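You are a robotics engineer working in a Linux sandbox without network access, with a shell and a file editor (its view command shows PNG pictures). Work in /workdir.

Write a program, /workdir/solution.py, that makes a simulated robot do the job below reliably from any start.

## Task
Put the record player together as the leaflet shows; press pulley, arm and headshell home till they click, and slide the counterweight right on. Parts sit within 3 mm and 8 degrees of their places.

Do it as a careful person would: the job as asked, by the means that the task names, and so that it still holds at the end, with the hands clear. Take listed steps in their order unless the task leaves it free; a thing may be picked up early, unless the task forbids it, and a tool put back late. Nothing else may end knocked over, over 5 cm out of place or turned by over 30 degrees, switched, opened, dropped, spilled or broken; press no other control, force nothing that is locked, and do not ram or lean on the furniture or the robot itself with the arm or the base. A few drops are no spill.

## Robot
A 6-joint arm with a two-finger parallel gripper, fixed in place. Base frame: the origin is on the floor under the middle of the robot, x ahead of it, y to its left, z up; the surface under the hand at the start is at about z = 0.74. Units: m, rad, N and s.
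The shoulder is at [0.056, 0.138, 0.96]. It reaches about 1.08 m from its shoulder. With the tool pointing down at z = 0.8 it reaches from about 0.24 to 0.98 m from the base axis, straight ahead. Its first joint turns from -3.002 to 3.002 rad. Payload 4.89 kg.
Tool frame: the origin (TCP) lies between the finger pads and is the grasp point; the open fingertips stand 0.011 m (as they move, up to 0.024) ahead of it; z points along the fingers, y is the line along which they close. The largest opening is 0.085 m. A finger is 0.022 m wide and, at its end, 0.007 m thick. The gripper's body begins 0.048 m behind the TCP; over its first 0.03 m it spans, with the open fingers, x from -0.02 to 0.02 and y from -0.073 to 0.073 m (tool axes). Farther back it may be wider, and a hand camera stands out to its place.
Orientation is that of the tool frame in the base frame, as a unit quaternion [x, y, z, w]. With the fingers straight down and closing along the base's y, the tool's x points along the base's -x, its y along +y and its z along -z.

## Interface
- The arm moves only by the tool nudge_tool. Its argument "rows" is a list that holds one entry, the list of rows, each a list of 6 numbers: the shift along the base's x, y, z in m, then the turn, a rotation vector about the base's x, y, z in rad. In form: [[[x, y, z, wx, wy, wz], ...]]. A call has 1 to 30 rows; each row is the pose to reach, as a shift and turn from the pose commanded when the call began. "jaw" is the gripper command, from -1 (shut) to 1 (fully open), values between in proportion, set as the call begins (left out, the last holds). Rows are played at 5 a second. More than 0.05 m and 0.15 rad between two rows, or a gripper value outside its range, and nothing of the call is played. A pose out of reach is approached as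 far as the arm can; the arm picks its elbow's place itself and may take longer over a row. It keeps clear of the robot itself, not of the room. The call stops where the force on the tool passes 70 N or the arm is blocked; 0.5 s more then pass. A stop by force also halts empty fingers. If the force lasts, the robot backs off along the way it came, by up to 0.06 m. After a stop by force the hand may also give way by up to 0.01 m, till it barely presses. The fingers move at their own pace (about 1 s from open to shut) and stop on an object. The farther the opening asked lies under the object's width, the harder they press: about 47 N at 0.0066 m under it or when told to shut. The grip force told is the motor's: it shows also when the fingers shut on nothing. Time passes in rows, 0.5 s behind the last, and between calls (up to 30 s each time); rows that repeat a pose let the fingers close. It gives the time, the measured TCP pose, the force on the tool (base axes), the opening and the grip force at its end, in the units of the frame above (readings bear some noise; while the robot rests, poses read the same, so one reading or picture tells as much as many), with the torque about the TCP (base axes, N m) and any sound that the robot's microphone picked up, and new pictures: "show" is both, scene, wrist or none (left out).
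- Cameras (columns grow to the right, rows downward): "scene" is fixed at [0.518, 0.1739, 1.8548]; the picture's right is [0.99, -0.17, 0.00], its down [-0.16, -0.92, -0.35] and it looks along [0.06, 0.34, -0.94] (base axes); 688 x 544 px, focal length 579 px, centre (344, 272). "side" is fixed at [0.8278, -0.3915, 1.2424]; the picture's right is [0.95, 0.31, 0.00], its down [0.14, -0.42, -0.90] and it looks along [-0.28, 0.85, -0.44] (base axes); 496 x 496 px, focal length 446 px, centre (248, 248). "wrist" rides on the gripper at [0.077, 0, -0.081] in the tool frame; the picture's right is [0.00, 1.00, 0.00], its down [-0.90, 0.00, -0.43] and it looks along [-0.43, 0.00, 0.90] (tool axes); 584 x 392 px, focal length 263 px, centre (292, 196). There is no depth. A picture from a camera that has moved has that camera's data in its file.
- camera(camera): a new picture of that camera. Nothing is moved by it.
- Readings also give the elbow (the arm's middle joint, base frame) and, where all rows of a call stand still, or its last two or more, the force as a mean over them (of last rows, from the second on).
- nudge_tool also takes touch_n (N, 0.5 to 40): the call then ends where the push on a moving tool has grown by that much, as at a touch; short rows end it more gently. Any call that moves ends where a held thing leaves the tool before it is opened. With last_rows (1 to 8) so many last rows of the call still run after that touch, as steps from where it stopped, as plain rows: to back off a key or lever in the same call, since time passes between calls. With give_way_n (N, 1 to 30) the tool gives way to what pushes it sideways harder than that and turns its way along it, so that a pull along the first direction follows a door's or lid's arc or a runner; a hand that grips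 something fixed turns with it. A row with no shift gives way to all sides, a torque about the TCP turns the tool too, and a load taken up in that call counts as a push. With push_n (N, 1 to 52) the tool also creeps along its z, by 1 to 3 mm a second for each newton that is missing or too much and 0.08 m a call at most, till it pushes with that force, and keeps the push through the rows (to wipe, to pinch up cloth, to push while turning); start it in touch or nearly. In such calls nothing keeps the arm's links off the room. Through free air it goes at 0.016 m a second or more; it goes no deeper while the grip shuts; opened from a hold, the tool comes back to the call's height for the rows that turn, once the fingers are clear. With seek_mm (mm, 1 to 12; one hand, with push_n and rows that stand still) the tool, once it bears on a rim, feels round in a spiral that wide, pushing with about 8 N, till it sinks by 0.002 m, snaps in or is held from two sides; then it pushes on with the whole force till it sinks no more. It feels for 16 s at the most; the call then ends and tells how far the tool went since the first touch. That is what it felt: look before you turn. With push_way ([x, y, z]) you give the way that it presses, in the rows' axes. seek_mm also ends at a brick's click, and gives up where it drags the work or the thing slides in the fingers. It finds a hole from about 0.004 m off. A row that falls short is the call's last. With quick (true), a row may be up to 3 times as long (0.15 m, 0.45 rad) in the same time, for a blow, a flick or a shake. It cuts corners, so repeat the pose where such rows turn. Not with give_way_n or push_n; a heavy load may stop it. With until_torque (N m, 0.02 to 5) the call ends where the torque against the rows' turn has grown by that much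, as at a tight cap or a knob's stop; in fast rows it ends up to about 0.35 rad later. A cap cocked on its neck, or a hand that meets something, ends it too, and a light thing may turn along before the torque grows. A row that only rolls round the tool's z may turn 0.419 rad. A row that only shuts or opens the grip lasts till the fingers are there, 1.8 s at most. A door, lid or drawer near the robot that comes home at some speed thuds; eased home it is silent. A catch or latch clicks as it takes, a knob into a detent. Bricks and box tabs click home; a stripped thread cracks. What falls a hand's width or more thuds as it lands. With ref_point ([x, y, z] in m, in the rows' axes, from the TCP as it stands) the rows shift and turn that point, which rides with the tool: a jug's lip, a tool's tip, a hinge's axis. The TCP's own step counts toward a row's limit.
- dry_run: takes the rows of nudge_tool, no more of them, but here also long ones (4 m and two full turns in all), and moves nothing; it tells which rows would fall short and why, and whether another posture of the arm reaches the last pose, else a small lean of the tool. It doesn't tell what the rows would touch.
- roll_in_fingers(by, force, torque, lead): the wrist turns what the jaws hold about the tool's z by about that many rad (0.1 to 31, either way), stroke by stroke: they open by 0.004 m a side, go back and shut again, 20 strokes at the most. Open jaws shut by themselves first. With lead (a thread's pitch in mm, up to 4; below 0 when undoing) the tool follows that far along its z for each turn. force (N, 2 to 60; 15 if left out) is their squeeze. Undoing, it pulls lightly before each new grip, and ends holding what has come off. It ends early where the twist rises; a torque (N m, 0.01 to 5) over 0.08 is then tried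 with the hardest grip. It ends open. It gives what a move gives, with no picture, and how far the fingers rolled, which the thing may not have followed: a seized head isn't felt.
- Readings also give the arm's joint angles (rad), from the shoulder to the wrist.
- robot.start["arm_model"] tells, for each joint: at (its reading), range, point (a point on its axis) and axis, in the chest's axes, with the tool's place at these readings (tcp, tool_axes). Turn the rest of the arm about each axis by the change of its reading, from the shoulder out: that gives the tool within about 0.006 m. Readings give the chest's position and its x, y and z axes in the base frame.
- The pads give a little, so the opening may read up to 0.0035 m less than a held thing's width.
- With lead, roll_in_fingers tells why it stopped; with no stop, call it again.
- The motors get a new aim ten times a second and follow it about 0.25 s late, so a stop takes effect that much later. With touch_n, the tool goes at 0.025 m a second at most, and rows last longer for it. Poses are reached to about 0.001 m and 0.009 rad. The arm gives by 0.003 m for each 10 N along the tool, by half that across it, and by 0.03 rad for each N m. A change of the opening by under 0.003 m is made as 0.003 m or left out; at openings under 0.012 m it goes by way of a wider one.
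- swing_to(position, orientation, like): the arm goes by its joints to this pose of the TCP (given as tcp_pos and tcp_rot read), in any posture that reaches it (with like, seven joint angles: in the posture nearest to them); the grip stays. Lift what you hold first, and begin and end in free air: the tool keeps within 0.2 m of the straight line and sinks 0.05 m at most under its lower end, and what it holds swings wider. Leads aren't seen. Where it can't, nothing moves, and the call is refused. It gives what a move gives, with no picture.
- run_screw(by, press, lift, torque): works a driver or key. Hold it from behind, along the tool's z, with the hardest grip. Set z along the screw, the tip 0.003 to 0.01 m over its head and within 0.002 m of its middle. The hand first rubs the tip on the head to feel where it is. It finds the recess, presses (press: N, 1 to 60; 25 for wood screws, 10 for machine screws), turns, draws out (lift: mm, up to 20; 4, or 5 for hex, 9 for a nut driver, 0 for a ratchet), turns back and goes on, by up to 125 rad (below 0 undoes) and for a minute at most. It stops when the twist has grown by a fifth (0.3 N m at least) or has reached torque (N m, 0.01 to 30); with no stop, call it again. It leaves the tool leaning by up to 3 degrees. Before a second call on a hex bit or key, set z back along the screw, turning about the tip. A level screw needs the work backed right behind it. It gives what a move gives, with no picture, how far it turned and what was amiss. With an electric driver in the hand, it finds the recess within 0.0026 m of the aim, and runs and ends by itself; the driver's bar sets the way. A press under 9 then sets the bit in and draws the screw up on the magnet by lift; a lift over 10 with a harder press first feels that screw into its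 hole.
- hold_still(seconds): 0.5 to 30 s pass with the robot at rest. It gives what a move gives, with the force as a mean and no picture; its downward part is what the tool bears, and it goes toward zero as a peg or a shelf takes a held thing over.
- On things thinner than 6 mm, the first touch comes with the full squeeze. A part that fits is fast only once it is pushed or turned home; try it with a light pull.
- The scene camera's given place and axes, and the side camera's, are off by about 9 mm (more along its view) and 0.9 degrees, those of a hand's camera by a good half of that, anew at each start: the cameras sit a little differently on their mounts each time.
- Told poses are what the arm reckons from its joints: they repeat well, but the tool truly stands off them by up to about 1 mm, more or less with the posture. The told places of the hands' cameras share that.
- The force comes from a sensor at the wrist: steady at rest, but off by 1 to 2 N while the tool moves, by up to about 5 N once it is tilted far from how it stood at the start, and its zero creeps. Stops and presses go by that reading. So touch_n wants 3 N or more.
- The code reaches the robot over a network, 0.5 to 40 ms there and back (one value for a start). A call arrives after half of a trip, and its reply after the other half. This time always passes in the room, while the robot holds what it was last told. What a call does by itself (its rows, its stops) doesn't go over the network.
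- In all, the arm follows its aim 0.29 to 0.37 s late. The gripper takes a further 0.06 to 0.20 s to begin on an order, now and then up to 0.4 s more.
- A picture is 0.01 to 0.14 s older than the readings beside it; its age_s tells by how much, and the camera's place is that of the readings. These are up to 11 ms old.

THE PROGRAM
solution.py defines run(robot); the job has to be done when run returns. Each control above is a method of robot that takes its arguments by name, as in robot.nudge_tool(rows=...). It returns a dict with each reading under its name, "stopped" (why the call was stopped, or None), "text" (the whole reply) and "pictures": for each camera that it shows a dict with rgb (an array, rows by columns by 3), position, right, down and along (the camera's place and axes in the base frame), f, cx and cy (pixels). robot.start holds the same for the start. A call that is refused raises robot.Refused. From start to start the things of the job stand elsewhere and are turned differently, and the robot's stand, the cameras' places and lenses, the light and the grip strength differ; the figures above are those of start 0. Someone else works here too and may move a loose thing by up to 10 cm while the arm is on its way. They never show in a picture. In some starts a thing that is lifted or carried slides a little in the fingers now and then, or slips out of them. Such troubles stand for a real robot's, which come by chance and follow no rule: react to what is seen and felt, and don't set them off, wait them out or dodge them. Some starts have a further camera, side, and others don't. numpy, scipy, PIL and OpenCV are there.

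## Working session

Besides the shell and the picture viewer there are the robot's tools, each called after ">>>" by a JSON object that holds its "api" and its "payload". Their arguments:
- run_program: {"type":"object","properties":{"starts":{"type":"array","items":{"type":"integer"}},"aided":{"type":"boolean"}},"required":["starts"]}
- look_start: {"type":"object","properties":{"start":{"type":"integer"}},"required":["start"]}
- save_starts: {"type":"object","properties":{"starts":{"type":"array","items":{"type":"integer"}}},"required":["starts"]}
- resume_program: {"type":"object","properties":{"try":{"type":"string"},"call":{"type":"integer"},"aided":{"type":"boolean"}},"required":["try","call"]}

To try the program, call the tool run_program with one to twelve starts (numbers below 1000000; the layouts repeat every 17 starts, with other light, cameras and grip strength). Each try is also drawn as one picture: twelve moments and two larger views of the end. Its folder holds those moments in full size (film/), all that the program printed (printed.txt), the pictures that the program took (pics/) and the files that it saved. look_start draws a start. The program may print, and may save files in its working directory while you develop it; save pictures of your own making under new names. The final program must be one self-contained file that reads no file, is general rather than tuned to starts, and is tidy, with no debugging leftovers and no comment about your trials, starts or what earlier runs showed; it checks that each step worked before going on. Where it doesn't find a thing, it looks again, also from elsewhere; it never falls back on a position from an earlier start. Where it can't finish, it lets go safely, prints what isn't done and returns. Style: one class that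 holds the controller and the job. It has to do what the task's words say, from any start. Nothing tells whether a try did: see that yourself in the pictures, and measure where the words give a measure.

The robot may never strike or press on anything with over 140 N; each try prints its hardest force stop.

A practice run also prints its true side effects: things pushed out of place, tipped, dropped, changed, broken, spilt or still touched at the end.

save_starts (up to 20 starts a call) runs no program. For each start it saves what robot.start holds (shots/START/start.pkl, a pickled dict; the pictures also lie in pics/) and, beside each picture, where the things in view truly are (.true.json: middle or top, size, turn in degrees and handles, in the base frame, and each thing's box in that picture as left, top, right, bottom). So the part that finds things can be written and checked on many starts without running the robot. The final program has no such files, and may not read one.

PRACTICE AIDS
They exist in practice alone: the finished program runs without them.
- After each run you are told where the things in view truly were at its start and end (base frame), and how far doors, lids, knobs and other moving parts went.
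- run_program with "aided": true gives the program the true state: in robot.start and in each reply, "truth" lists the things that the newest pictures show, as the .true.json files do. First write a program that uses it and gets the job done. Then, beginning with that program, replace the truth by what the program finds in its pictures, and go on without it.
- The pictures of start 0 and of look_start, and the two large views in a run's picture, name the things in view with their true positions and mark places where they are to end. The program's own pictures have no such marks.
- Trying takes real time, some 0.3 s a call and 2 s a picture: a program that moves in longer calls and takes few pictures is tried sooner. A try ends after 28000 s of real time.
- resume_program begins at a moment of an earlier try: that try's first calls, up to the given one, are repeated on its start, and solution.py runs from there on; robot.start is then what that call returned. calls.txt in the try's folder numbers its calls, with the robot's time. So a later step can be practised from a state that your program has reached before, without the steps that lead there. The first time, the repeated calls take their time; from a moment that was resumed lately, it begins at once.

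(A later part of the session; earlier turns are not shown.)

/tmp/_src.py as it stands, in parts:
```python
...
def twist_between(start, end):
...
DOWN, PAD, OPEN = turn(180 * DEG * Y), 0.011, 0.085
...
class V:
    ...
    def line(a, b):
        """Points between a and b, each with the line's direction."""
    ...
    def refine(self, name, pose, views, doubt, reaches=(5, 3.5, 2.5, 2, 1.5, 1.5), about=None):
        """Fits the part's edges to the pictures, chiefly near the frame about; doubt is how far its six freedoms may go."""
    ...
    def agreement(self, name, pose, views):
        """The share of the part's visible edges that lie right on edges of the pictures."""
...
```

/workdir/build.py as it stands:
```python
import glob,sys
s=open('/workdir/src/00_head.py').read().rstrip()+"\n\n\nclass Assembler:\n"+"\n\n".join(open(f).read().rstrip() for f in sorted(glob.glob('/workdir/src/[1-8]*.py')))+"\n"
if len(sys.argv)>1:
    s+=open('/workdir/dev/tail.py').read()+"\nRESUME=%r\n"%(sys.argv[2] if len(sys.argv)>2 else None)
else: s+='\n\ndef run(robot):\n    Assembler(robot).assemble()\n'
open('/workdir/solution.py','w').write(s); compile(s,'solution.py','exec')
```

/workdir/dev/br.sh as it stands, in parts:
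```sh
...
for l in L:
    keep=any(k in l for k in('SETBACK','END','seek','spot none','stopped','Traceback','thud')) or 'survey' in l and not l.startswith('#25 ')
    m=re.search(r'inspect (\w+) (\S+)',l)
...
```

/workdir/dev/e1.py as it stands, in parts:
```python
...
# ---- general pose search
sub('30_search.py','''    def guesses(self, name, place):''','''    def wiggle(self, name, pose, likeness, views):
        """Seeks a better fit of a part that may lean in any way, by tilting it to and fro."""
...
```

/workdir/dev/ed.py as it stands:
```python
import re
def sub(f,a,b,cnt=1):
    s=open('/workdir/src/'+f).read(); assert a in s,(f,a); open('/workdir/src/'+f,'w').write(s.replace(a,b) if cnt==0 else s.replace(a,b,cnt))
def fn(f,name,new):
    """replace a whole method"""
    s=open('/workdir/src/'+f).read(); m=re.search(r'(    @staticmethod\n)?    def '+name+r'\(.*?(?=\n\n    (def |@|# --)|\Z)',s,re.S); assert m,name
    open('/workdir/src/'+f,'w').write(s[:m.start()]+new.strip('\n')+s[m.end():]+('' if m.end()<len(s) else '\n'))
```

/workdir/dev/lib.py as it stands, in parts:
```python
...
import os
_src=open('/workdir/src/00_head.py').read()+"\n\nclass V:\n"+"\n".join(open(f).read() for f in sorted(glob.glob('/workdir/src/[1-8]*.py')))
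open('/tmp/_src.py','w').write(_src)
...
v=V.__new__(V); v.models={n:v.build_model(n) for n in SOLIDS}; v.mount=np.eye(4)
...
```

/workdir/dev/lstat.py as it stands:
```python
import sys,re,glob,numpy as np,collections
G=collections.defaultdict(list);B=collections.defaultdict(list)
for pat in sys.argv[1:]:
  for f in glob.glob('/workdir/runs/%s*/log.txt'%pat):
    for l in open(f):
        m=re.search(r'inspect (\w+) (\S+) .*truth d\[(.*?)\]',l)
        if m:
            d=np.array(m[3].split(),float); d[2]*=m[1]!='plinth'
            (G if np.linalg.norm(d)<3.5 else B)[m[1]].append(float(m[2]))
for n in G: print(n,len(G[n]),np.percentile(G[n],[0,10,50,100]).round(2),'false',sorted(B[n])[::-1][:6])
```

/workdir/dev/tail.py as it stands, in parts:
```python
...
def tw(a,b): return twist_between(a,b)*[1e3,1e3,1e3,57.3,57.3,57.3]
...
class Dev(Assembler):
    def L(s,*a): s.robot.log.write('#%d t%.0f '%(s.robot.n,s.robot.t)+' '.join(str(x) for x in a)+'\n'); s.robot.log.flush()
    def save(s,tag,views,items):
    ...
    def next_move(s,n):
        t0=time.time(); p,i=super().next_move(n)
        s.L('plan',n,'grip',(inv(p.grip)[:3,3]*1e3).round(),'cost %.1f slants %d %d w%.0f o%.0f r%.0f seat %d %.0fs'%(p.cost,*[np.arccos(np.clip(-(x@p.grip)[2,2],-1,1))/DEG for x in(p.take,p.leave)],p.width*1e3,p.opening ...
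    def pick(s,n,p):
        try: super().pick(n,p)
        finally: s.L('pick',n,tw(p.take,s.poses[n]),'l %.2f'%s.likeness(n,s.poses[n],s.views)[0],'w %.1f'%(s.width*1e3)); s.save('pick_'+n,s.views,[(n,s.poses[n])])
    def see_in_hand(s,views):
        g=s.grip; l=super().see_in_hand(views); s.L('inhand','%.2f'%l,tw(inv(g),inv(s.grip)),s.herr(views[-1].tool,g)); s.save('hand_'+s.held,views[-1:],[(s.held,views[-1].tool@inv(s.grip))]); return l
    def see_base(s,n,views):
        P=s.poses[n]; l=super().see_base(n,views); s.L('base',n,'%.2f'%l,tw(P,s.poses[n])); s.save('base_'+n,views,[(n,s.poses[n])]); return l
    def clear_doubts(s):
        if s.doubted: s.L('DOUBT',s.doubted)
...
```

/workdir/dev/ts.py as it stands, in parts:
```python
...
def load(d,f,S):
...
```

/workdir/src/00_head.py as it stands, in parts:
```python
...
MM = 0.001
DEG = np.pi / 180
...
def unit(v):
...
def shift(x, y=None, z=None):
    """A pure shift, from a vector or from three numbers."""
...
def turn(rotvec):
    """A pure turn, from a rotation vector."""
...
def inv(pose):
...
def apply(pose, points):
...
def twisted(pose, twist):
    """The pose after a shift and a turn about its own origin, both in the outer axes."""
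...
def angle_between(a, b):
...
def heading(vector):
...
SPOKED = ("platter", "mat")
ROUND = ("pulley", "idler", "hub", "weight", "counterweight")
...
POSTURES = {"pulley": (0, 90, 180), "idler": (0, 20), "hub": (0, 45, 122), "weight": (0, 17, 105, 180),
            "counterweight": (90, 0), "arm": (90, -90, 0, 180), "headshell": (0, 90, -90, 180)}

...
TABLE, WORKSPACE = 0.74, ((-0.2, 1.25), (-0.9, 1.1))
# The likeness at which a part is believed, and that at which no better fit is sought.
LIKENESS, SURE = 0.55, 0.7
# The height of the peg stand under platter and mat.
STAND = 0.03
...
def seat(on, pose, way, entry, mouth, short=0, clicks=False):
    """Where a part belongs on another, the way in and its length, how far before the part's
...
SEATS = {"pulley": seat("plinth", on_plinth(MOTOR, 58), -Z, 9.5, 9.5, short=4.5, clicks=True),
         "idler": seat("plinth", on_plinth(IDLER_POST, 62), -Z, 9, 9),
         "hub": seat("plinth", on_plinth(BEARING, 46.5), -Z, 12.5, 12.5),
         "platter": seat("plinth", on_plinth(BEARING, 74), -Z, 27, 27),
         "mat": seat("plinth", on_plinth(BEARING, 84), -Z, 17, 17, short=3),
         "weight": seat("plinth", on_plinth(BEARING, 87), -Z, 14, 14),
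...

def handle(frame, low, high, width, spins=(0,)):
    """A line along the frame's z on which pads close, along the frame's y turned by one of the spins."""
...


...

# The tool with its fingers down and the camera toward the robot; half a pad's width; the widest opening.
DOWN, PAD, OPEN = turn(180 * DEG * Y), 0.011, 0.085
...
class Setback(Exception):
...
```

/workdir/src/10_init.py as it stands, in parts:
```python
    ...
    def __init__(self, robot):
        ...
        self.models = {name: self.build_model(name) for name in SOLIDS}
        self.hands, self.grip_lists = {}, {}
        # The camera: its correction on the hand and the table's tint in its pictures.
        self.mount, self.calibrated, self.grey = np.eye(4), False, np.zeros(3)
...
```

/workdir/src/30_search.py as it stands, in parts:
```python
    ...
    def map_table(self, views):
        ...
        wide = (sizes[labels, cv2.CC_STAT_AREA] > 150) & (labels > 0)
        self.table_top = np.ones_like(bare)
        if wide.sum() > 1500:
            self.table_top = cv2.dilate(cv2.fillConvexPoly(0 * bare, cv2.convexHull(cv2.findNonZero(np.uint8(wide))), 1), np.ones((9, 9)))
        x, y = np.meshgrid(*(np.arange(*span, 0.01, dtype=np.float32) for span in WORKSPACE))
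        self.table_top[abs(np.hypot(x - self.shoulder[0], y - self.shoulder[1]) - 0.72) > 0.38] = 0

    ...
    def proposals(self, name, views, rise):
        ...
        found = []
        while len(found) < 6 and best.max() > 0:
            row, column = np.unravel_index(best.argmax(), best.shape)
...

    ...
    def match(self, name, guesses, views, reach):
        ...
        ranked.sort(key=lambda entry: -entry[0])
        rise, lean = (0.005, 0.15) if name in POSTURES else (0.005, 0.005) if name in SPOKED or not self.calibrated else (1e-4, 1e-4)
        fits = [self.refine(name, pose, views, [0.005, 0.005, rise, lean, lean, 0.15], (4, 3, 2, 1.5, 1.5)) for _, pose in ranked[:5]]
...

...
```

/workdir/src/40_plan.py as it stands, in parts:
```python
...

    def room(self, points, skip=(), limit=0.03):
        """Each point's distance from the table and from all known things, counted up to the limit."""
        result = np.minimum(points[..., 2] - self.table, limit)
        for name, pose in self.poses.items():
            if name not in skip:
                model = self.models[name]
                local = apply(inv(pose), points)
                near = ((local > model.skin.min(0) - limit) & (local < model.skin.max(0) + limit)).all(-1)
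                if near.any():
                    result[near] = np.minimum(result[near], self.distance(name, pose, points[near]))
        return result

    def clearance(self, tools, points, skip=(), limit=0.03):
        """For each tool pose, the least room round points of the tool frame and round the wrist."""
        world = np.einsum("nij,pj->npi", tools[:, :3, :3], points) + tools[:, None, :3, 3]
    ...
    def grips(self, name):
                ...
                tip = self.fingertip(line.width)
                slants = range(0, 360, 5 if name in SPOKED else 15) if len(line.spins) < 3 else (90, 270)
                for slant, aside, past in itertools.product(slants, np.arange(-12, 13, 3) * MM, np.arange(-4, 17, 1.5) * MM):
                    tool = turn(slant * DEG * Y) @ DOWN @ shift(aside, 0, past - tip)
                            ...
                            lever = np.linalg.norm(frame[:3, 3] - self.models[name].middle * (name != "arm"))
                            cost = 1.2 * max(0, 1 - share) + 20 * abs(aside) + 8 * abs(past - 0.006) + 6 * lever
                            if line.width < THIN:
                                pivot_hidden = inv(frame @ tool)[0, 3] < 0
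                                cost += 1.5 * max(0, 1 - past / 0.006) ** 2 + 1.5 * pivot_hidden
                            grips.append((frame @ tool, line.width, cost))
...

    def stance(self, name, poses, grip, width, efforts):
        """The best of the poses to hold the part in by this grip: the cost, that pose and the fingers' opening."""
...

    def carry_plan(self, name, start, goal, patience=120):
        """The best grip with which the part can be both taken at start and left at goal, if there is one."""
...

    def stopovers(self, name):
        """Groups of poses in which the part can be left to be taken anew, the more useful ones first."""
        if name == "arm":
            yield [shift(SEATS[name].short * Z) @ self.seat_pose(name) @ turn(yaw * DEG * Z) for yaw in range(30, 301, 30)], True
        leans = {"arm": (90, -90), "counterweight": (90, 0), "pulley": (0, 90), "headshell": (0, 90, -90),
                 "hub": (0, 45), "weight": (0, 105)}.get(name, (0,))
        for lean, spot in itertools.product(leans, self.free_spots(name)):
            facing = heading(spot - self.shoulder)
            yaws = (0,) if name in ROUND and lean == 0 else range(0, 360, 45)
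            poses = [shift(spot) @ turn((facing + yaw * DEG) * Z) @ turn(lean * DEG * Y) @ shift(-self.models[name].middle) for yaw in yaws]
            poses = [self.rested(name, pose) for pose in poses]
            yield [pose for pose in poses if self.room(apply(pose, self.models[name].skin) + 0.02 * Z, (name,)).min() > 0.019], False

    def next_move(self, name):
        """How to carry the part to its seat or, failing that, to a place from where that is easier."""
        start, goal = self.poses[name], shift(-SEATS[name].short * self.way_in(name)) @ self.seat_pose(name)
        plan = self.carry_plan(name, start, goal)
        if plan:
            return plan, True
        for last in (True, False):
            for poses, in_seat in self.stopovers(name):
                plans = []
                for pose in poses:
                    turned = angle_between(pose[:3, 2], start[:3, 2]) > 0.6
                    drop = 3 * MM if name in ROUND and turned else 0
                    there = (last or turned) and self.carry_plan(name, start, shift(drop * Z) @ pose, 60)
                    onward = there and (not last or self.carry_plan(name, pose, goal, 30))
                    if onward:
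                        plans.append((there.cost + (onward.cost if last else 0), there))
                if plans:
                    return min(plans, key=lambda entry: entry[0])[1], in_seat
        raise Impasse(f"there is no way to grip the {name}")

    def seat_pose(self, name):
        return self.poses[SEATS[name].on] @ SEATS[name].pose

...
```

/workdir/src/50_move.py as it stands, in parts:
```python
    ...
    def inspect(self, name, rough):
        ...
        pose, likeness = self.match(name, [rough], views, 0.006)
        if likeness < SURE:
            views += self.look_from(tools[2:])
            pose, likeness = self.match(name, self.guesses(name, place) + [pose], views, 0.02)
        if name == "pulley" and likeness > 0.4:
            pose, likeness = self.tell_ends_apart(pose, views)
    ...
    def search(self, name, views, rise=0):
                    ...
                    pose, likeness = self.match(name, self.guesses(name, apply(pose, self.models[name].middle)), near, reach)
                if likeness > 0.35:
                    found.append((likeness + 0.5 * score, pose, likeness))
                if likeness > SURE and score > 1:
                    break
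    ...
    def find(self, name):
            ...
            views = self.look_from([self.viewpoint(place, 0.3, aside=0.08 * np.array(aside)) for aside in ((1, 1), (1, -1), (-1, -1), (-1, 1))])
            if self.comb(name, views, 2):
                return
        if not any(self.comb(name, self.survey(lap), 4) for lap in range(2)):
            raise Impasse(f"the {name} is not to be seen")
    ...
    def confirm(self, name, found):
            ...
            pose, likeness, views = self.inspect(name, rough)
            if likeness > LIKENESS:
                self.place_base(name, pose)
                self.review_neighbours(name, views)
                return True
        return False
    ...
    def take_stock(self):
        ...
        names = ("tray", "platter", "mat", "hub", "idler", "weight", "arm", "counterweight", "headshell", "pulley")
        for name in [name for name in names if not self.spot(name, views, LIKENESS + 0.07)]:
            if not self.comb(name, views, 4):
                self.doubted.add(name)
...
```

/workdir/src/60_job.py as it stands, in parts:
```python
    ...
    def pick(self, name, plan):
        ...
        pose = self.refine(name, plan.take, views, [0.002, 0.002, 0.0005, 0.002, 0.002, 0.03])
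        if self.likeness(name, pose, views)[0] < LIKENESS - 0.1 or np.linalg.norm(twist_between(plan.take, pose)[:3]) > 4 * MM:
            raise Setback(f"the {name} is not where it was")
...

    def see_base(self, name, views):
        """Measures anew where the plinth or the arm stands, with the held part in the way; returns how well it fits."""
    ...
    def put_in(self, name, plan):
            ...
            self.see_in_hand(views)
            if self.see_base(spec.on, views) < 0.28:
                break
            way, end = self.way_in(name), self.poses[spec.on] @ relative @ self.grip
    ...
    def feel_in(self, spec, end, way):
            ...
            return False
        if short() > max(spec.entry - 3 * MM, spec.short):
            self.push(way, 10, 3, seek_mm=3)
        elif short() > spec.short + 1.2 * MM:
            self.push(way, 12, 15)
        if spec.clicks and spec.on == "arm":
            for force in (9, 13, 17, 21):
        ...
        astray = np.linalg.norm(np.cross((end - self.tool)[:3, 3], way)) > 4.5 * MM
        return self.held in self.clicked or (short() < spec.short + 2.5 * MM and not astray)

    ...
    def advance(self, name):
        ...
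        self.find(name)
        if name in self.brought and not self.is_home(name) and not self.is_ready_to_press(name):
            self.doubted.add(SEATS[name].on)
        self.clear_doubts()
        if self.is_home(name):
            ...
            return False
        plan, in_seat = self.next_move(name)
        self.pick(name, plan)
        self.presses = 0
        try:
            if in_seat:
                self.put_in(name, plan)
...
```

View /workdir/dev/a.png

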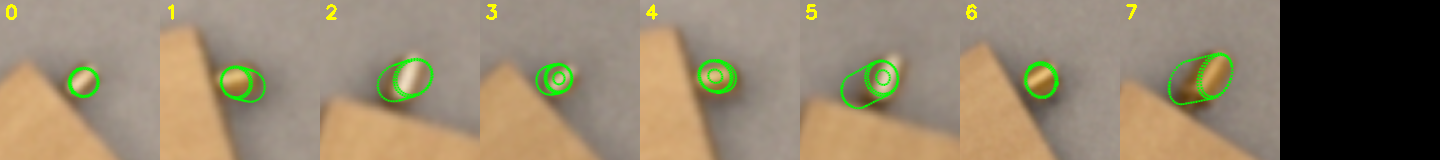

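```bash
cd /workdir/dev; export OMP_NUM_THREADS=1 OPENBLAS_NUM_THREADS=1; cat > e2.py <<'E'
from ed import *
import re
H='00_head.py'
s=open('/workdir/src/'+H).read()
a=s.index('def handle('); b=s.index('# The tool with its fingers down')
s=s[:a]+'''def handle(frame, low, high, width, spins=(0,), slants=range(0, 360, 15), cost=0):
    """A line along the frame's z on which the pads close: along the frame's y turned by one of the
    spins, with the fingers turned about that by one of the slants (both in degrees)."""
    return SimpleNamespace(frame=frame @ shift(0, 0, (low + high) / 2 * MM), length=(high - low) * MM, width=width * MM,
                           spins=spins, slants=slants, cost=cost)


def faces(low, high, radius):
    """A handle for taking a round part by its two ends."""
    return handle(shift(0, 0, (low + high) / 2 * MM) @ LENGTHWISE, -radius, radius, high - low, slants=(0,), cost=0.6)


def tube(low, high, width, cost=0):
    """A handle on a rod along y, which can be taken from any side."""
    return handle(LENGTHWISE, low, high, width, range(0, 360, 15), (90, 270), cost)


UPRIGHT, LENGTHWISE, ACROSS_SPOKES = np.eye(4), turn(-90 * DEG * X), turn(45 * DEG * Z)
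HANDLES = {"pulley": [handle(UPRIGHT, 0, 13.5, 14), faces(0, 14.1, 6.4)],
           "idler": [handle(UPRIGHT, 0.5, 7, 40), faces(0, 7.4, 12.6)],
           "hub": [handle(UPRIGHT, 16, 26, 42), handle(UPRIGHT, 27, 52, 7, cost=1), handle(UPRIGHT, 0, 15, 10, cost=1)],
           "platter": [handle(ACROSS_SPOKES, 0, 10, 47.8, slants=range(0, 360, 5))],
           "mat": [handle(ACROSS_SPOKES, 0, 3, 47.8, slants=range(0, 360, 5))],
           "weight": [handle(UPRIGHT, 24, 33.5, 37.8), handle(UPRIGHT, 0, 14, 51.6), faces(0, 34, 18)],
           "arm": [handle(UPRIGHT, -17, 9.5, 26, (90, 270)), tube(26, 56, 9.2), tube(-50, -15, 8), tube(-85, -50, 8, cost=1)],
           "counterweight": [handle(UPRIGHT, -9, 9, 30), faces(-9, 9, 14)],
           "headshell": [handle(LENGTHWISE @ shift(0, -2 * MM, 0), -29, -7, 17.4, (90, 270)),
                         handle(LENGTHWISE @ shift(0, 3.7 * MM, 0), -42, -12, 17, (0, 180), cost=0.6), tube(-6, 0, 11, cost=1)]}

'''+s[b:]
s=s.replace('''"arm": (90, -90, 0, 180), "headshell": (0, 90, -90, 180)}''','''"arm": (90, -90, 0, 180), "headshell": (0, 40, -90, 180, 90)}
# The leans in which a part is put down to be taken anew, the more useful ones first.
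STOPOVERS = {"pulley": (0, 90), "hub": (45,), "weight": (0, 105), "arm": (90, -90), "counterweight": (90, 0), "headshell": (0, -90)}''')
s=s.replace('''# The likeness at which a part is believed, and that at which no better fit is sought.
LIKENESS, SURE = 0.55, 0.7
''','''# The likeness in close views at which no better fit is sought, and the share of it at which a fit is believed.
SURE = {"leaflet": 0.7, "plinth": 0.64, "tray": 0.7, "pulley": 0.72, "idler": 0.84, "hub": 0.86, "platter": 1.0, "mat": 0.94,
        "weight": 0.74, "arm": 0.8, "counterweight": 0.68, "headshell": 0.67}
BELIEVED = 0.75
''')
open('/workdir/src/'+H,'w').write(s)

P='40_plan.py'
fn(P,'room','''
    def room(self, points, skip=(), limit=0.03):
        """Each point's distance from the table and from all known things, counted up to the limit."""
        result = np.minimum(points[..., 2] - self.table, limit)
        low, high = points.reshape(-1, 3).min(0, initial=9), points.reshape(-1, 3).max(0, initial=-9)
        for name, pose in self.poses.items():
            model = self.models[name]
            middle = apply(pose, model.middle)
            if name not in skip and np.linalg.norm(np.maximum(0, np.maximum(low - middle, middle - high))) < model.size / 2 + limit:
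                local = apply(inv(pose), points)
                near = ((local > model.skin.min(0) - limit) & (local < model.skin.max(0) + limit)).all(-1)
                result[near] = np.minimum(result[near], self.distance(name, pose, points[near]))
        return result
''')
sub(P,'''                slants = range(0, 360, 5 if name in SPOKED else 15) if len(line.spins) < 3 else (90, 270)
                for slant, aside, past in itertools.product(slants,''','''                for slant, aside, past in itertools.product(line.slants,''')
sub(P,'''cost = 1.2 * max(0, 1 - share)''','''cost = line.cost + 1.2 * max(0, 1 - share)''')
sub(P,'''                                pivot_hidden = inv(frame @ tool)[0, 3] < 0
''','''                                pivot_hidden = name == "arm" and inv(frame @ tool)[0, 3] < 0
''')
sub(P,'''    def stance(self, name, poses, grip, width, efforts):''','''    def stances(self, name, pose, among=True):
        """The poses alike to this one and the effort of each grip on each; it is infinite where the fingertips have no room."""
        grips, widths, _ = self.grips(name)
        poses = self.alikes(name, pose)
        efforts = np.full((len(grips), len(poses)), np.inf)
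        for width in np.unique(widths):
            chosen, tips = (widths == width) & among, self.hand_points(width + 4 * MM)
            tools = poses @ grips[chosen, None]
            effort = self.effort(tools, width)
            room = self.clearance(tools[effort < np.inf], tips[tips[:, 2] > 0][::5], (name,), 0.002)
            effort[effort < np.inf] += np.where(room > 0.8 * MM, 0, np.inf)
            efforts[chosen] = effort
        return SimpleNamespace(poses=poses, efforts=efforts, least=efforts.min(1))

    def stance(self, name, poses, grip, width, efforts):''')
fn(P,'carry_plan','''
    def carry_plan(self, name, start, goal, patience=200):
        """The best grip with which the part can be both taken and left in these stances, if there is one."""
        grips, widths, costs = self.grips(name)
        bounds = costs + start.least + goal.least
        best = SimpleNamespace(cost=np.inf)
        for index in np.argsort(bounds)[:patience]:
            if bounds[index] >= best.cost - 0.03:
                break
            first, take, opening = self.stance(name, start.poses, grips[index], widths[index], start.efforts[index])
            if costs[index] + first + goal.least[index] < best.cost:
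                second, leave, release = self.stance(name, goal.poses, grips[index], widths[index], goal.efforts[index])
                if costs[index] + first + second < best.cost:
                    best = SimpleNamespace(cost=costs[index] + first + second, grip=grips[index], width=widths[index],
                                           take=take, opening=opening, leave=leave, release=release)
        return best if np.isfinite(best.cost) else None
''')
fn(P,'stopovers','''
    def stopovers(self, name):
        """Groups of poses in which the part can be left to be taken anew, the more useful ones first."""
        if name == "arm":
            yield [shift(SEATS[name].short * Z) @ self.seat_pose(name) @ turn(yaw * DEG * Z) for yaw in range(30, 301, 30)], True
        leans = [turn(lean * DEG * Y) for lean in STOPOVERS.get(name, (0,))] + [shift(-self.poses[name][:3, 3]) @ self.poses[name]]
        for lean, spot in itertools.product(leans, self.free_spots(name)):
            yaws = (0,) if name in ROUND and lean[2, 2] == 1 else np.arange(8) * 45 * DEG
            poses = [shift(spot) @ turn((heading(spot - self.shoulder) + yaw) * Z) @ lean @ shift(-self.models[name].middle) for yaw in yaws]
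            poses = [self.rested(name, pose) for pose in poses]
            yield [pose for pose in poses if self.room(apply(pose, self.models[name].skin) + 0.02 * Z, (name,)).min() > 0.019], False

    def releases(self, name, pose):
        """Poses from which the part settles into this one when let go, with a cost; the later ones need less turning over."""
        centre = shift(self.models[name].middle)
        up = max((alike[2, :3] for alike in self.alikes(name, self.poses[name])), key=lambda up: up @ pose[2, :3])
        yield pose, 0
        yield shift(4 * MM * Z) @ pose, 0.2
        if 50 * DEG < angle_between(up, pose[2, :3]) < 130 * DEG:
            leaning = twisted(pose @ centre, np.r_[0, 0, 0, 30 * DEG * unit(np.cross(pose[:3, :3] @ up, Z))]) @ inv(centre)
            for drop in (4 * MM, 12 * MM):
                yield shift(drop * Z) @ self.rested(name, leaning), 0.8 + 40 * drop
''')
fn(P,'next_move','''
    def next_move(self, name):
        """How to carry the part to its seat or, failing that, to a place from where that is easier; and whether to its seat."""
        start = self.stances(name, self.poses[name])
        goal = self.stances(name, shift(-SEATS[name].short * self.way_in(name)) @ self.seat_pose(name))
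        plan = self.carry_plan(name, start, goal)
        if plan:
            return plan, True
        for last in (True, False) if np.isfinite(start.least).any() else ():
            for poses, in_seat in self.stopovers(name):
                plans = []
                for pose in poses:
                    for release, cost in [(pose, 0)] if in_seat else self.releases(name, pose):
                        there = self.carry_plan(name, start, self.stances(name, release, start.least < np.inf), 60)
                        if there:
                            onward = last and self.carry_plan(name, self.stances(name, pose, goal.least < np.inf), goal, 30)
                            plans += [(cost + there.cost + (last and onward.cost), there)] if onward or not last else []
                            break
                if plans:
                    return min(plans, key=lambda entry: entry[0])[1], in_seat
        return None, False
''')
S='30_search.py'
sub(S,'''        rise, lean = (0.005, 0.15) if name in POSTURES else (0.005, 0.005) if name in SPOKED or not self.calibrated else (1e-4, 1e-4)''',
'''        rise, lean = (0.005, 0.15) if name in SEATS else (1e-4, 1e-4) if self.calibrated else (0.005, 0.005)''')
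sub(S,'''        self.table_top = np.ones_like(bare)
        if wide.sum() > 1500:
            self.table_top = cv2.dilate(cv2.fillConvexPoly(0 * bare, cv2.convexHull(cv2.findNonZero(np.uint8(wide))), 1), np.ones((9, 9)))
''','''        self.table_top = np.ones(bare.shape)
        if wide.sum() > 1500:
            hull = cv2.fillConvexPoly(0 * bare, cv2.convexHull(cv2.findNonZero(np.uint8(wide))), 1)
            self.table_top = 0.75 * cv2.dilate(hull, np.ones((9, 9))) + 0.25 * cv2.erode(hull, np.ones((5, 5)))
''')
sub(S,'while len(found) < 6 and','while len(found) < 7 and')
M='50_move.py'
sub(M,'''        if likeness < SURE:
            views += self.look_from(tools[2:])
            pose, likeness = self.match(name, self.guesses(name, place) + [pose], views, 0.02)
''','''        if likeness < SURE[name]:
            views += self.look_from(tools[2:])
            pose, likeness = self.match(name, self.guesses(name, place) + [pose], views, 0.02)
        if 0.25 < likeness < SURE[name] and name in SEATS:
            pose, likeness = self.wiggle(name, pose, likeness, views)
''')
sub(M,'''                if likeness > 0.35:
''','''                if likeness > 0.3:
''')
sub(M,'if likeness > SURE and score > 1:','if likeness > 0.7 and score > 1:')
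sub(M,'if self.comb(name, views, 2):','if self.comb(name, views, 3):')
sub(M,'self.comb(name, self.survey(lap), 4)','self.comb(name, self.survey(lap), 6)')
sub(M,'''            if likeness > LIKENESS:
                self.place_base(name, pose)
                self.review_neighbours(name, views)
''','''            if likeness > BELIEVED * SURE[name]:
                self.place_base(name, pose)
                self.review_neighbours(name, views)
                if name in self.brought and np.hypot(*self.misfit(name, pose)[:2]) < 0.015:
                    self.see_base(name, [pose] * len(views), views)
''')
sub(M,'LIKENESS + 0.07','0.62')
sub(M,'if not self.comb(name, views, 4):','if not self.comb(name, views, 6):')
J='60_job.py'
sub(J,'< LIKENESS - 0.1 or','< 0.6 * SURE[name] or')
fn(J,'see_base','''
    def see_base(self, name, poses, views):
        """Measures anew what the part sits on, with the part in the way at these poses; returns whether that is still there."""
        base = SEATS[name].on
        doubt = [0.0003, 0.0003, 0.00015, 0.0002, 0.0002, 0.004] if base == "plinth" else [0.0006, 0.0006, 0.0006, 0.005, 0.001, 0.01]
        for pose, view in zip(poses, views):
            view.free &= ~self.silhouette(name, pose, view)
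        seat_frame = self.poses[base] @ shift(SEATS[name].pose[:3, 3])
        pose = self.refine(base, self.poses[base], views, doubt, (4, 3, 2, 1.5, 1.5), seat_frame)
        if self.agreement(base, pose, views) < 0.28:
            self.doubted.add(base)
            return False
        seen = self.poses[name]
        self.place_base(base, pose)
        self.poses[name] = seen
        return True
''')
sub(J,'''            if self.see_base(spec.on, views) < 0.28:
''','''            if not self.see_base(name, [view.tool @ inv(self.grip) for view in views], views):
''')
sub(J,'''        if short() > max(spec.entry - 3 * MM, spec.short):
            self.push(way, 10, 3, seek_mm=3)
''','''        if short() > max(spec.entry - 3 * MM, spec.short):
            self.push(way, 7, 4)
        if short() > max(spec.entry - 3 * MM, spec.short):
            self.push(way, 10, 3, seek_mm=3)
''')
sub(J,'(short() < spec.short + 2.5 * MM and not astray)','(short() < max(spec.short + 2.5 * MM, 0.4 * spec.entry) and not astray)')
sub(J,'''        if name in self.brought and not self.is_home(name) and not self.is_ready_to_press(name):
            self.doubted.add(SEATS[name].on)
''','')
sub(J,'''        plan, in_seat = self.next_move(name)
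''','''        plan, in_seat = self.next_move(name)
        if not plan:
            self.drag(name)
            return False
''')
fn(J,'press','''
    def fingertips_on(self, name, spots, slide=np.zeros(3)):
        """The roomiest tool pose with the shut fingertips on one of the spots, from which they can slide so far."""
        tools = np.array([shift(spot) @ turn(yaw * DEG * Z) @ turn(-slant * DEG * Y) @ DOWN @ shift(0, 0, -self.fingertip(0))
                          for spot in spots for yaw in range(0, 360, 15) for slant in (0, 10, 20)])
        room = np.min([self.clearance(shift(share * slide) @ tools, self.hand_points(0), (name,)) for share in (0, 0.5, 1)], 0)
        costs = np.where(room > 0, self.effort(tools, 0) - 20 * room, np.inf)
        return tools[costs.argmin()] if costs.min() < np.inf else None

    def press(self, name):
        """Presses the part down with the shut fingertips until it clicks."""
        tool = self.fingertips_on(name, [apply(self.poses[name], self.models[name].skin[:, 2].max() * Z)])
        self.presses += 1
        if tool is None:
            raise Setback(f"there is no room to press the {name}")
        self.set_jaws(0)
        self.travel(shift(0.012 * Z) @ tool)
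        self.fitting = name
        self.creep(shift(-8 * MM * Z) @ tool, 5)
        for force in (15, 28, 40, 52):
            if name not in self.clicked:
                self.push(-Z, force)
        self.ease_off(-Z)
        self.move(shift(0.03 * Z) @ tool)

    def drag(self, name):
        """Draws a part that cannot be gripped where it lies toward more room, with the shut fingertips on its top."""
        pose, skin = self.poses[name], apply(self.poses[name], self.models[name].skin)
        top, options = skin[skin[:, 2] > skin[:, 2].max() - MM].mean(0), []
        for yaw, length in itertools.product(range(0, 360, 30), (0.015, 0.03)):
            slide = apply(turn(yaw * DEG * Z), length * X)
            if min(self.room(skin + share * slide + MM * Z, (name,)).min() for share in (0.3, 0.6, 1)) > -0.5 * MM:
                there = self.rested(name, shift(slide) @ pose)
                gain = np.isfinite(self.stances(name, there).least).mean() - 3 * abs(there[2, 3] - pose[2, 3])
                options.append((gain + 0.05 * self.chance.random() - 0.3 * (np.linalg.norm(top + slide - self.shoulder) - 0.6) ** 2, slide))
        spots = [top + [x, y, 0] for x in (0, -5 * MM, 5 * MM) for y in (0, -5 * MM, 5 * MM)]
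        for _, slide in sorted(options, key=lambda entry: -entry[0]):
            tool = self.fingertips_on(name, spots, slide)
            if tool is not None:
                self.set_jaws(0)
                self.travel(shift(0.012 * Z) @ tool)
                self.creep(shift(-5 * MM * Z) @ tool, 3.5, MM)
                self.nudge([np.r_[share * slide, 0, 0, 0] for share in np.linspace(0, 1, 12)], push_n=4, push_way=(-Z).tolist())
                self.move(shift(0.03 * Z) @ self.tool)
                self.poses[name] = shift(0.7 * slide) @ pose
                return
        raise Impasse(f"there is no way to grip the {name}")
''')
sub('10_init.py','''        self.hands, self.grip_lists = {}, {}
''','''        self.hands, self.grip_lists, self.chance = {}, {}, np.random.default_rng(0)
''')
E
python3 e2.py; grep -n "LIKENESS" ../src/*; cat > t7.py <<'E'
from dv import *
S=pickle.load(open(sorted(glob.glob('/workdir/runs/013_start39/state_*'))[-1],'rb')); vars(v).update(S)
def show(n):
    t0=time.time(); p,i=v.next_move(n)
    if p is None: print(n,'NONE','%.0fs'%(time.time()-t0)); return
    print(n,'grip',(inv(p.grip)[:3,3]*1e3).round(),'cost %.1f slants %d %d w%.0f o%.0f r%.0f seat %d %.0fs'%(p.cost,*[np.arccos(np.clip(-(x@p.grip)[2,2],-1,1))/DEG for x in(p.take,p.leave)],p.width*1e3,p.opening*1e3,p.release*1e3,i,time.time()-t0),'leave up',p.leave[2,:3].round(2)); return p,i
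if __name__=='__main__':
  for n in SEATS: print(n,len(v.grips(n)[0]))
  show('pulley')
E
python3 t7.py
```

```text
pulley 2271
idler 1892
hub 6776
platter 6136
mat 5266
weight 4336
arm 18948
counterweight 2484
headshell 13284
pulley NONE 37s
```

```bash
cd /workdir/dev; export OMP_NUM_THREADS=1 OPENBLAS_NUM_THREADS=1; cat > t8.py <<'E'
from t7 import *
n='pulley'; P=v.poses[n]; L=inv(v.poses['plinth'])@P; print(L[:3,3]*1e3,L[:3,2])
t0=time.time(); st=v.stances(n,P); G,W,C=v.grips(n); ok=np.isfinite(st.least); print(ok.sum(),time.time()-t0)
k=0
for i in np.argsort(C+st.least)[:ok.sum()]:
    c,take,o=v.stance(n,st.poses,G[i],W[i],st.efforts[i])
    if np.isfinite(c):
        k+=1
        if k<12: print(i,round(C[i],2),round(c,2),o,(inv(G[i])[:3,3]*1e3).round(),(take@G[i])[:3,2])
print(k)
E
python3 t8.py
```

```text
[-42.82  16.77  52.17] [-0.86  0.51  0.  ]
51 1.1312003135681152
0
```

```bash
cd /workdir/dev; export OMP_NUM_THREADS=1 OPENBLAS_NUM_THREADS=1; cat > e3.py <<'E'
from ed import *
P='40_plan.py'
sub(P,'''        return SimpleNamespace(poses=poses, efforts=efforts, least=efforts.min(1))''','''        return SimpleNamespace(poses=poses, efforts=efforts, least=efforts.min(1))''')
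fn(P,'stance','''
    def stance(self, name, stances, index):
        """The best of the stances for the grip of this index, judged by the whole hand: its cost, the pose and the opening."""
        grip, width, _ = (column[index] for column in self.grips(name))
        order = np.argsort(stances.efforts[index])[:np.isfinite(stances.efforts[index]).sum()]
        poses, efforts = stances.poses[order], stances.efforts[index, order]
        shut = self.clearance(poses @ grip, self.hand_points(width), (name,), 0.008)
        best = np.inf, None, None
        for gap in (0.008, 0.005, 0.003, 0.002):
            points, viable = self.hand_points(width + 2 * gap), shut > 0.8 * MM
            if viable.any() and self.distance(name, np.eye(4), apply(grip, points)).min() > 1.2 * MM:
                free = np.minimum(shut[viable], self.clearance(poses[viable] @ grip, points, (name,), 0.008))
                costs = np.where(free > 0.8 * MM, efforts[viable] + 0.6 * np.exp(-free / 0.002) + 0.0012 / gap - 0.15, np.inf)
                if costs.min() < best[0]:
                    best = costs.min(), poses[viable][costs.argmin()], width + 2 * gap
            if best[0] < efforts[0] + 0.1:
                break
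        stances.least[index] = best[0]
        return best
''')
sub(P,'self.stance(name, start.poses, grips[index], widths[index], start.efforts[index])','self.stance(name, start, index)')
sub(P,'self.stance(name, goal.poses, grips[index], widths[index], goal.efforts[index])','self.stance(name, goal, index)')
sub(P,'''        for last in (True, False) if np.isfinite(start.least).any() else ():
            for poses, in_seat in self.stopovers(name):
''','''        for last in (True, False):
            for poses, in_seat in self.stopovers(name):
                if start.least.min() == np.inf:
                    break
''')
s=open('tail.py').read()
s=s.replace('''        t0=time.time(); p,i=super().next_move(n)
''','''        t0=time.time(); p,i=super().next_move(n)
        if not p: s.L('NOPLAN',n,'%.0fs'%(time.time()-t0)); return p,i
''')
s=s.replace('''    def see_base(s,n,views):
        P=s.poses[n]; l=super().see_base(n,views); s.L('base',n,'%.2f'%l,tw(P,s.poses[n])); s.save('base_'+n,views,[(n,s.poses[n])]); return l
''','''    def see_base(s,m,poses,views):
        n=SEATS[m].on; P=s.poses[n]; r=super().see_base(m,poses,views); s.L('base',n,'%.2f'%s.agreement(n,s.poses[n],views),tw(P,s.poses[n]),'' if s.held else 'then misfit %s'%(np.array(s.misfit(m,s.poses[m]))*[1e3,1e3,57.3]))
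        if s.held or not r: s.save('base_'+n,views,[(n,s.poses[n])])
        return r
    def drag(s,n):
        s.L('DRAG',n); super().drag(n); s.L('dragged')
    drops=None; fuse=None
    def nudge(s,rows,**o):
        rows=np.asarray(rows,float)
        if s.held and s.fuse is not None and not o:
            at=s.tool[:3,3]+rows[:,:3]; d=np.cumsum(np.linalg.norm(np.diff(np.vstack([s.tool[:3,3],at]),axis=0),axis=1))
            if d[-1]>s.fuse:
                k=int((d>s.fuse).argmax()); s.fuse=None; T=s.tool; goals=[twisted(T,r) for r in rows]
                if k: super().nudge(rows[:k])
                s.L('TESTDROP',s.held,s.tool[:3,3]*1e3); n=s.held; s.held=None; s.drops[n]-=1
                super().nudge([twist_between(s.tool,g) for g in goals[k:k+2]],jaw=float(min(1,2*(s.width+.012)/OPEN-1)))
                super().nudge(np.zeros((4,6))); s.held=n; return super().nudge(np.zeros((2,6)),jaw=-1)
            s.fuse-=d[-1]
        return super().nudge(rows,**o)
''')
s=s.replace('''        try: super().pick(n,p)
''','''        if s.drops is None: s.drops=dict(DROPS); s.rng=np.random.default_rng(int(abs(s.robot.start['tcp_pos'][0]*1e4))+os.getpid())
        s.fuse=None
        try:
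            super().pick(n,p)
            if s.drops.get(n,0)>0: s.fuse=s.rng.uniform(.02,.07) if s.rng.random()<.6 else s.rng.uniform(.07,.6)
''')
s=s.replace('''            super().pick(n,p)
''','''            super().pick(n,p)
''')
open('tail.py','w').write(s)
s=open('../build.py').read()
s=s.replace('''"\\nRESUME=%r\\n"%(sys.argv[2] if len(sys.argv)>2 else None)''','''"\\nRESUME=%r\\nDROPS=%s\\n"%(sys.argv[2] if len(sys.argv)>2 else None,os.environ.get('DROPS','{}'))''').replace('import glob,sys','import glob,sys,os')
open('../build.py','w').write(s)
s=open('br.sh').read()
s=s.replace("'thud')","'NOPLAN','DRAG','TESTDROP','DOUBT')").replace("'seek','spot none',","'seek',")
open('br.sh','w').write(s)
E
python3 e3.py; python3 t7.py | tail -1; cd ..; ls runs/013_start39/state*; python3 build.py dev /workdir/runs/013_start39/state_116_pulley.pk
```

```text
pulley NONE 4s
runs/013_start39/state_043_pulley.pk
runs/013_start39/state_064_pulley.pk
runs/013_start39/state_088_pulley.pk
runs/013_start39/state_117_pulley.pk
runs/013_start39/state_132_pulley.pk
```

```bash
cd /workdir; DROPS="{'idler':1,'hub':1,'weight':1,'counterweight':1,'headshell':2,'mat':1}" python3 build.py dev /workdir/runs/013_start39/state_117_pulley.pk
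```

```text
(no output)
```

>>> {"api": "resume_program", "payload": {"try": "013_start39", "call": 117, "aided": true}}

```text
start 39: the program ran to its end; ended at 1498 s after 624 calls; force stops 0; side effects: tt counter on the floor; picture: runs/014_start39/film.png
truly, at the start (base frame, m): walnut plinth middle [0.43, 0.436, 0.793], turned -121.0 degrees; spoked platter middle [0.115, 0.648, 0.775], turned -43.0 degrees; cork mat middle [0.263, 0.805, 0.771], turned -43.0 degrees; spindle hub middle [0.724, 0.326, 0.777], turned 138.0 degrees; idler wheel middle [0.623, 0.28, 0.763], turned -55.0 degrees; spindle weight middle [0.688, 0.522, 0.757], turned -87.0 degrees; counterweight middle [0.794, 0.307, 0.766], turned -55.0 degrees; motor pulley middle [0.549, 0.306, 0.747], turned -75.0 degrees; pickup arm middle [0.809, 0.176, 0.754], turned -31.0 degrees; headshell middle [0.668, 0.212, 0.759], turned -55.0 degrees
truly, at the end (base frame, m): walnut plinth middle [0.43, 0.436, 0.793], turned -121.0 degrees; spoked platter middle [0.45, 0.469, 0.819], turned -121.0 degrees; cork mat middle [0.45, 0.469, 0.825], turned -121.0 degrees; spindle hub middle [0.45, 0.47, 0.813], turned -140.0 degrees; idler wheel middle [0.491, 0.48, 0.806], turned 39.0 degrees; spindle weight middle [0.45, 0.469, 0.844], turned -127.0 degrees; counterweight middle [0.935, -0.013, 0.015], turned 156.0 degrees; motor pulley middle [0.517, 0.486, 0.805], turned -23.0 degrees; pickup arm middle [0.389, 0.334, 0.834], turned -121.0 degrees; headshell middle [0.668, 0.212, 0.759], turned -55.0 degrees
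Setback with the pulley: the pulley does not go in.
Setback with the idler: the idler slipped out of the fingers.
Setback with the hub: the hub slipped out of the fingers.
Setback with the hub: the hub slipped out of the fingers.
Setback with the mat: the mat slipped out of the fingers.
Setback with the weight: the weight slipped out of the fingers.
Setback with the arm: the fingers did not close on the arm as they should.
Setback with the arm: the fingers did not close on the arm as they should.
Setback with the counterweight: the counterweight slipped out of the fingers.
Setback with the counterweight: there is no way to grip the counterweight.
Setback with the counterweight: there is no way to grip the counterweight.
Setback with the counterweight: there is no way to grip the counterweight.
Not in place: counterweight, headshell.
```

```bash
cd /workdir; cat > dev/lg.sh <<'E'
#!/bin/bash
# lg.sh RUN FROM TO : compact log between call numbers
awk -v a=$2 -v b=$3 '{n=$1; sub("#","",n); if(n+0>=a&&n+0<=b) print}' /workdir/runs/$1*/log.txt | sed -E 's/ +/ /g; s/-0\. /0 /g; s/0\. /0 /g; s/tool-frame err//; s/; the commanded pose.*//; s/ t[0-9]+ / /' | cut -c1-${4:-170}
E
chmod +x dev/lg.sh; dev/lg.sh 014 0 130; echo; dev/br.sh 014 | cut -c1-200 | tail -48
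```

```text
#7 inspect pulley 0.72 [474.9 468. 793.4] up [0.45, 0.09, 0.89] truth d[2.9 1. 0.4] tilt 90
#7 plan pulley grip [11. 0 32.] cost 2.7 slants 42 14 w14 o30 r30 seat 1 4s
#14 creep short 0.4 [-1.2 2. -0.5]
#16 pick pulley [0 0 0 0 0 0.] l 0.43 w 13.9
#22 inhand 0.57 [ -5. 0.2 4.1 0 -40.1 0 ]  was[-2.3 0.7 1.1] now[-2.5 0.9 5.7] tilt 117 est 40
#22 base plinth 0.70 [-0.7 0.7 -0.3 0 0 0 ] 
#25 creep short 10.0 [-0.4 -1.1 0.3]
 #26 {'push_n': 12} n15 p[535. 497.6 835.4] F[-1.6 1.1 11.8] w13.6 
#39 inspect pulley 0.71 [548.7 510.4 793.7] up [0.92, 0.39, -0.0] truth d[-0.3 1.4 0.7] tilt 90
#39 plan pulley grip [-6. 0 26.] cost 3.0 slants 30 60 w14 o30 r30 seat 1 3s
#46 creep short 1.0 [-1.2 1.1 -0.9]
#48 pick pulley [0 0 0 0 0 0.] l 0.63 w 13.9
#54 inhand 0.68 [-1.1 0.2 0.1 0 0.1 0 ]  was[ 1.3 0.5 -0.3] now[ 0.3 0.8 -0.2] tilt 179 est 1
#54 base plinth 0.71 [ 0.9 -0.8 0 0 0 0.2] 
#57 creep short 13.9 [-0.9 -1.9 0.3]
 #58 {'push_n': 7} n4 p[537.2 486.4 829.3] F[-0.9 -0.9 6.4] w13.9 
 #59 {'push_n': 10, 'seek_mm': 3} n3 p[534.1 486.7 827.3] F[-2.6 -0.1 11.4] w13.9 the tool went since the first touch: [-0.0032, 0.0001, -0.0018]
#67 inhand 0.69 [ 0.5 0.1 0.1 0 -0.5 0 ]  was[-1.2 0.4 1.3] now[-0.7 0.5 1.4] tilt 178 est 0
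#67 base plinth 0.71 [-0.1 0.1 0.1 0 0 0 ] 
#70 creep short 12.5 [-0.1 -1.7 0.6]
 #71 {'push_n': 7} n4 p[537.6 486.3 827.4] F[-0.1 -2.1 6.5] w13.9 
 #72 {'push_n': 10, 'seek_mm': 3} n3 p[535.3 487.3 826.5] F[-0.9 -6.5 9.5] w13.9 the tool went since the first touch: [-0.0024, 0.0013, -0.0008]
#80 inhand 0.68 [ 0.7 -0.1 0.2 0 -0.3 0 ]  was[-0.9 0.4 1. ] now[-0.2 0.3 1.1] tilt 179 est 0
#80 base plinth 0.73 [ 0.1 0 0 0 0 0 ] 
#83 creep short 12.1 [-0.7 -2.8 0.4]
 #84 {'push_n': 7} n4 p[538.2 486.2 826.6] F[-0.8 -1.9 6.1] w13.9 
 #85 {'push_n': 10, 'seek_mm': 3} n3 p[535.9 487.8 825.6] F[-1.8 -6. 8.3] w13.9 the tool went since the first touch: [-0.0025, 0.0015, -0.0011]
#90 inhand 0.41 [ 1. 0.2 0.2 0 -0.2 0 ]  was[-2.8 0.9 0.7] now[-1.8 1. 0.9] tilt 90 est 90
#91 creep short 3.5 [-0.5 1.3 0.2]
#93 SETBACK the pulley does not go in
#94 DOUBT {'plinth'}
#99 inspect plinth 0.87 [429.3 435.8 800.6] up [0.0, 0.0, 1.0] truth d[-0.7 -0.2 7.6] tilt 0
#106 inspect pulley 0.68 [547.3 507.4 793.9] up [-1.0, 0.0, 0.0] truth d[-0.7 1.4 0.9] tilt 90
#106 plan pulley grip [ 6. 0 26.] cost 3.2 slants 29 59 w14 o30 r30 seat 1 4s
#113 creep short 0.6 [-0.2 -0.3 -0.8]
#115 pick pulley [0 0 0 0 0 0.] l 0.55 w 13.9
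#122 inhand 0.63 [ 1. -0.3 0.2 0 -0.4 0 ]  was[-1.3 -0.5 -0.2] now[-0.3 -0.8 -0.1] tilt 1 est 0
#122 base plinth 0.66 [-0.1 -0.3 -0.6 0 0 0.1] 
#125 creep short 5.3 [-1.7 -1.4 1.6]

== /workdir/runs/014_start39
#22 t337 inhand 0.57 [ -5. 0.2 4.1 0. -40.1 0. ] tool-frame err was[-2.3 0.7 1.1] now[-2.5 0.9 5.7] tilt 117 est 40
 #59 t416 {'push_n': 10, 'seek_mm': 3} n3 p[534.1 486.7 827.3] F[-2.6 -0.1 11.4] w13.9 the tool went since the first touch: [-0.0032, 0.0001, -0.0018]
 #72 t448 {'push_n': 10, 'seek_mm': 3} n3 p[535.3 487.3 826.5] F[-0.9 -6.5 9.5] w13.9 the tool went since the first touch: [-0.0024, 0.0013, -0.0008]
 #85 t479 {'push_n': 10, 'seek_mm': 3} n3 p[535.9 487.8 825.6] F[-1.8 -6. 8.3] w13.9 the tool went since the first touch: [-0.0025, 0.0015, -0.0011]
#90 t487 inhand 0.41 [ 1. 0.2 0.2 -0. -0.2 -0. ] tool-frame err was[-2.8 0.9 0.7] now[-1.8 1. 0.9] tilt 90 est 90
#93 t494 SETBACK the pulley does not go in
#94 t494 DOUBT {'plinth'}
#162 t607 TESTDROP idler [622.9 281.4 832.5]
#165 t612 SETBACK the idler slipped out of the fingers
#214 t702 TESTDROP hub [570.2 465. 875.3]
#217 t706 SETBACK the hub slipped out of the fingers
#225 t717 inspect hub 0.43 [491.7 482. 797.2] up [-0.1, -0.06, -0.99] truth d[-282.3 -29. 40.2] tilt 124
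 #249 t794 {} n22 p[777. 346.4 841.9] F[ 0. 0.7 -0.9] w10.9 stopped in row 10: the held thing left the tool; the commanded pose is now the measured one
#250 t796 SETBACK the hub slipped out of the fingers
#258 t806 inspect hub 0.14 [797.2 363.2 770.7] up [-0.8, 0.02, -0.6] truth d[191.2 -98.8 13.7] tilt 124
#284 t881 inhand 0.31 [ 0.7 0.4 4.3 0. -4.5 -0.1] tool-frame err was[-0.5 0.5 -3.7] now[ 0.8 0.9 -1.4] tilt 42 est 41
#320 t945 inspect hub 1.03 [450.2 470.7 812.4] up [0.0, 0.0, 1.0] truth d[ 0.2 0.7 -0.6] tilt 0 misfit [-1.4 0.2 0. ]
#366 t1025 TESTDROP mat [261.6 806.2 850. ]
#369 t1029 SETBACK the mat slipped out of the fingers
#418 t1112 TESTDROP weight [687.5 523.8 844.7]
#421 t1117 SETBACK the weight slipped out of the fingers
#446 t1165 inhand 0.59 [ 2. 1.3 2.4 -0.3 0.1 1. ] tool-frame err was[-2.4 -0.9 -1.6] now[-0.3 0.1 0.9] tilt 2 est 1
#446 t1165 base plinth 0.28 [-0.1 -0. -0.1 -0. 0. 0. ] 
#472 t1215 SETBACK the fingers did not close on the arm as they should
#491 t1254 SETBACK the fingers did not close on the arm as they should
#525 t1320 inspect arm 1.00 [382.8 315.2 835. ] up [-0.04, 0.05, 1.0] truth d[-0.2 0.2 2. ] tilt 4 misfit [ 1.4 1.1 30.3]
#525 t1320 base plinth 0.74 [ 1. 0.3 0.1 0. -0. -0.3] then misfit [ 1.3 1.5 30.6]
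#581 t1416 TESTDROP counterweight [792.9 308.2 846.5]
#584 t1420 SETBACK the counterweight slipped out of the fingers
#592 t1431 inspect counterweight 0.17 [784.5 314.3 765.1] up [-1.0, -0.0, -0.0] truth d[-150.5 327.3 750.1] tilt 90
#606 t1462 inspect counterweight 0.54 [664.3 216.5 756.5] up [-0.86, 0.49, -0.11] truth d[-270.7 229.5 741.5] tilt 90
#606 t1462 NOPLAN counterweight 3s
#606 t1462 DRAG counterweight
#606 t1462 SETBACK there is no way to grip the counterweight
#614 t1475 inspect counterweight 0.52 [660.8 213.9 755.3] up [-0.97, 0.23, -0.09] truth d[-274.2 226.9 740.3] tilt 90
#614 t1475 NOPLAN counterweight 2s
#614 t1475 DRAG counterweight
#614 t1475 SETBACK there is no way to grip the counterweight
#622 t1488 inspect counterweight 0.52 [661.5 214.6 754.5] up [-1.0, 0.03, -0.09] truth d[-273.5 227.6 739.5] tilt 90
#622 t1488 NOPLAN counterweight 2s
#622 t1488 DRAG counterweight
#622 t1488 SETBACK there is no way to grip the counterweight
#624 t1498 END ['pulley', 'idler', 'hub', 'platter', 'mat', 'weight', 'arm'] real 1130 {'nudge_tool': (448, 876), 'camera': (175, 66), 'hold_still': (1, 1)}
snaps 2
```

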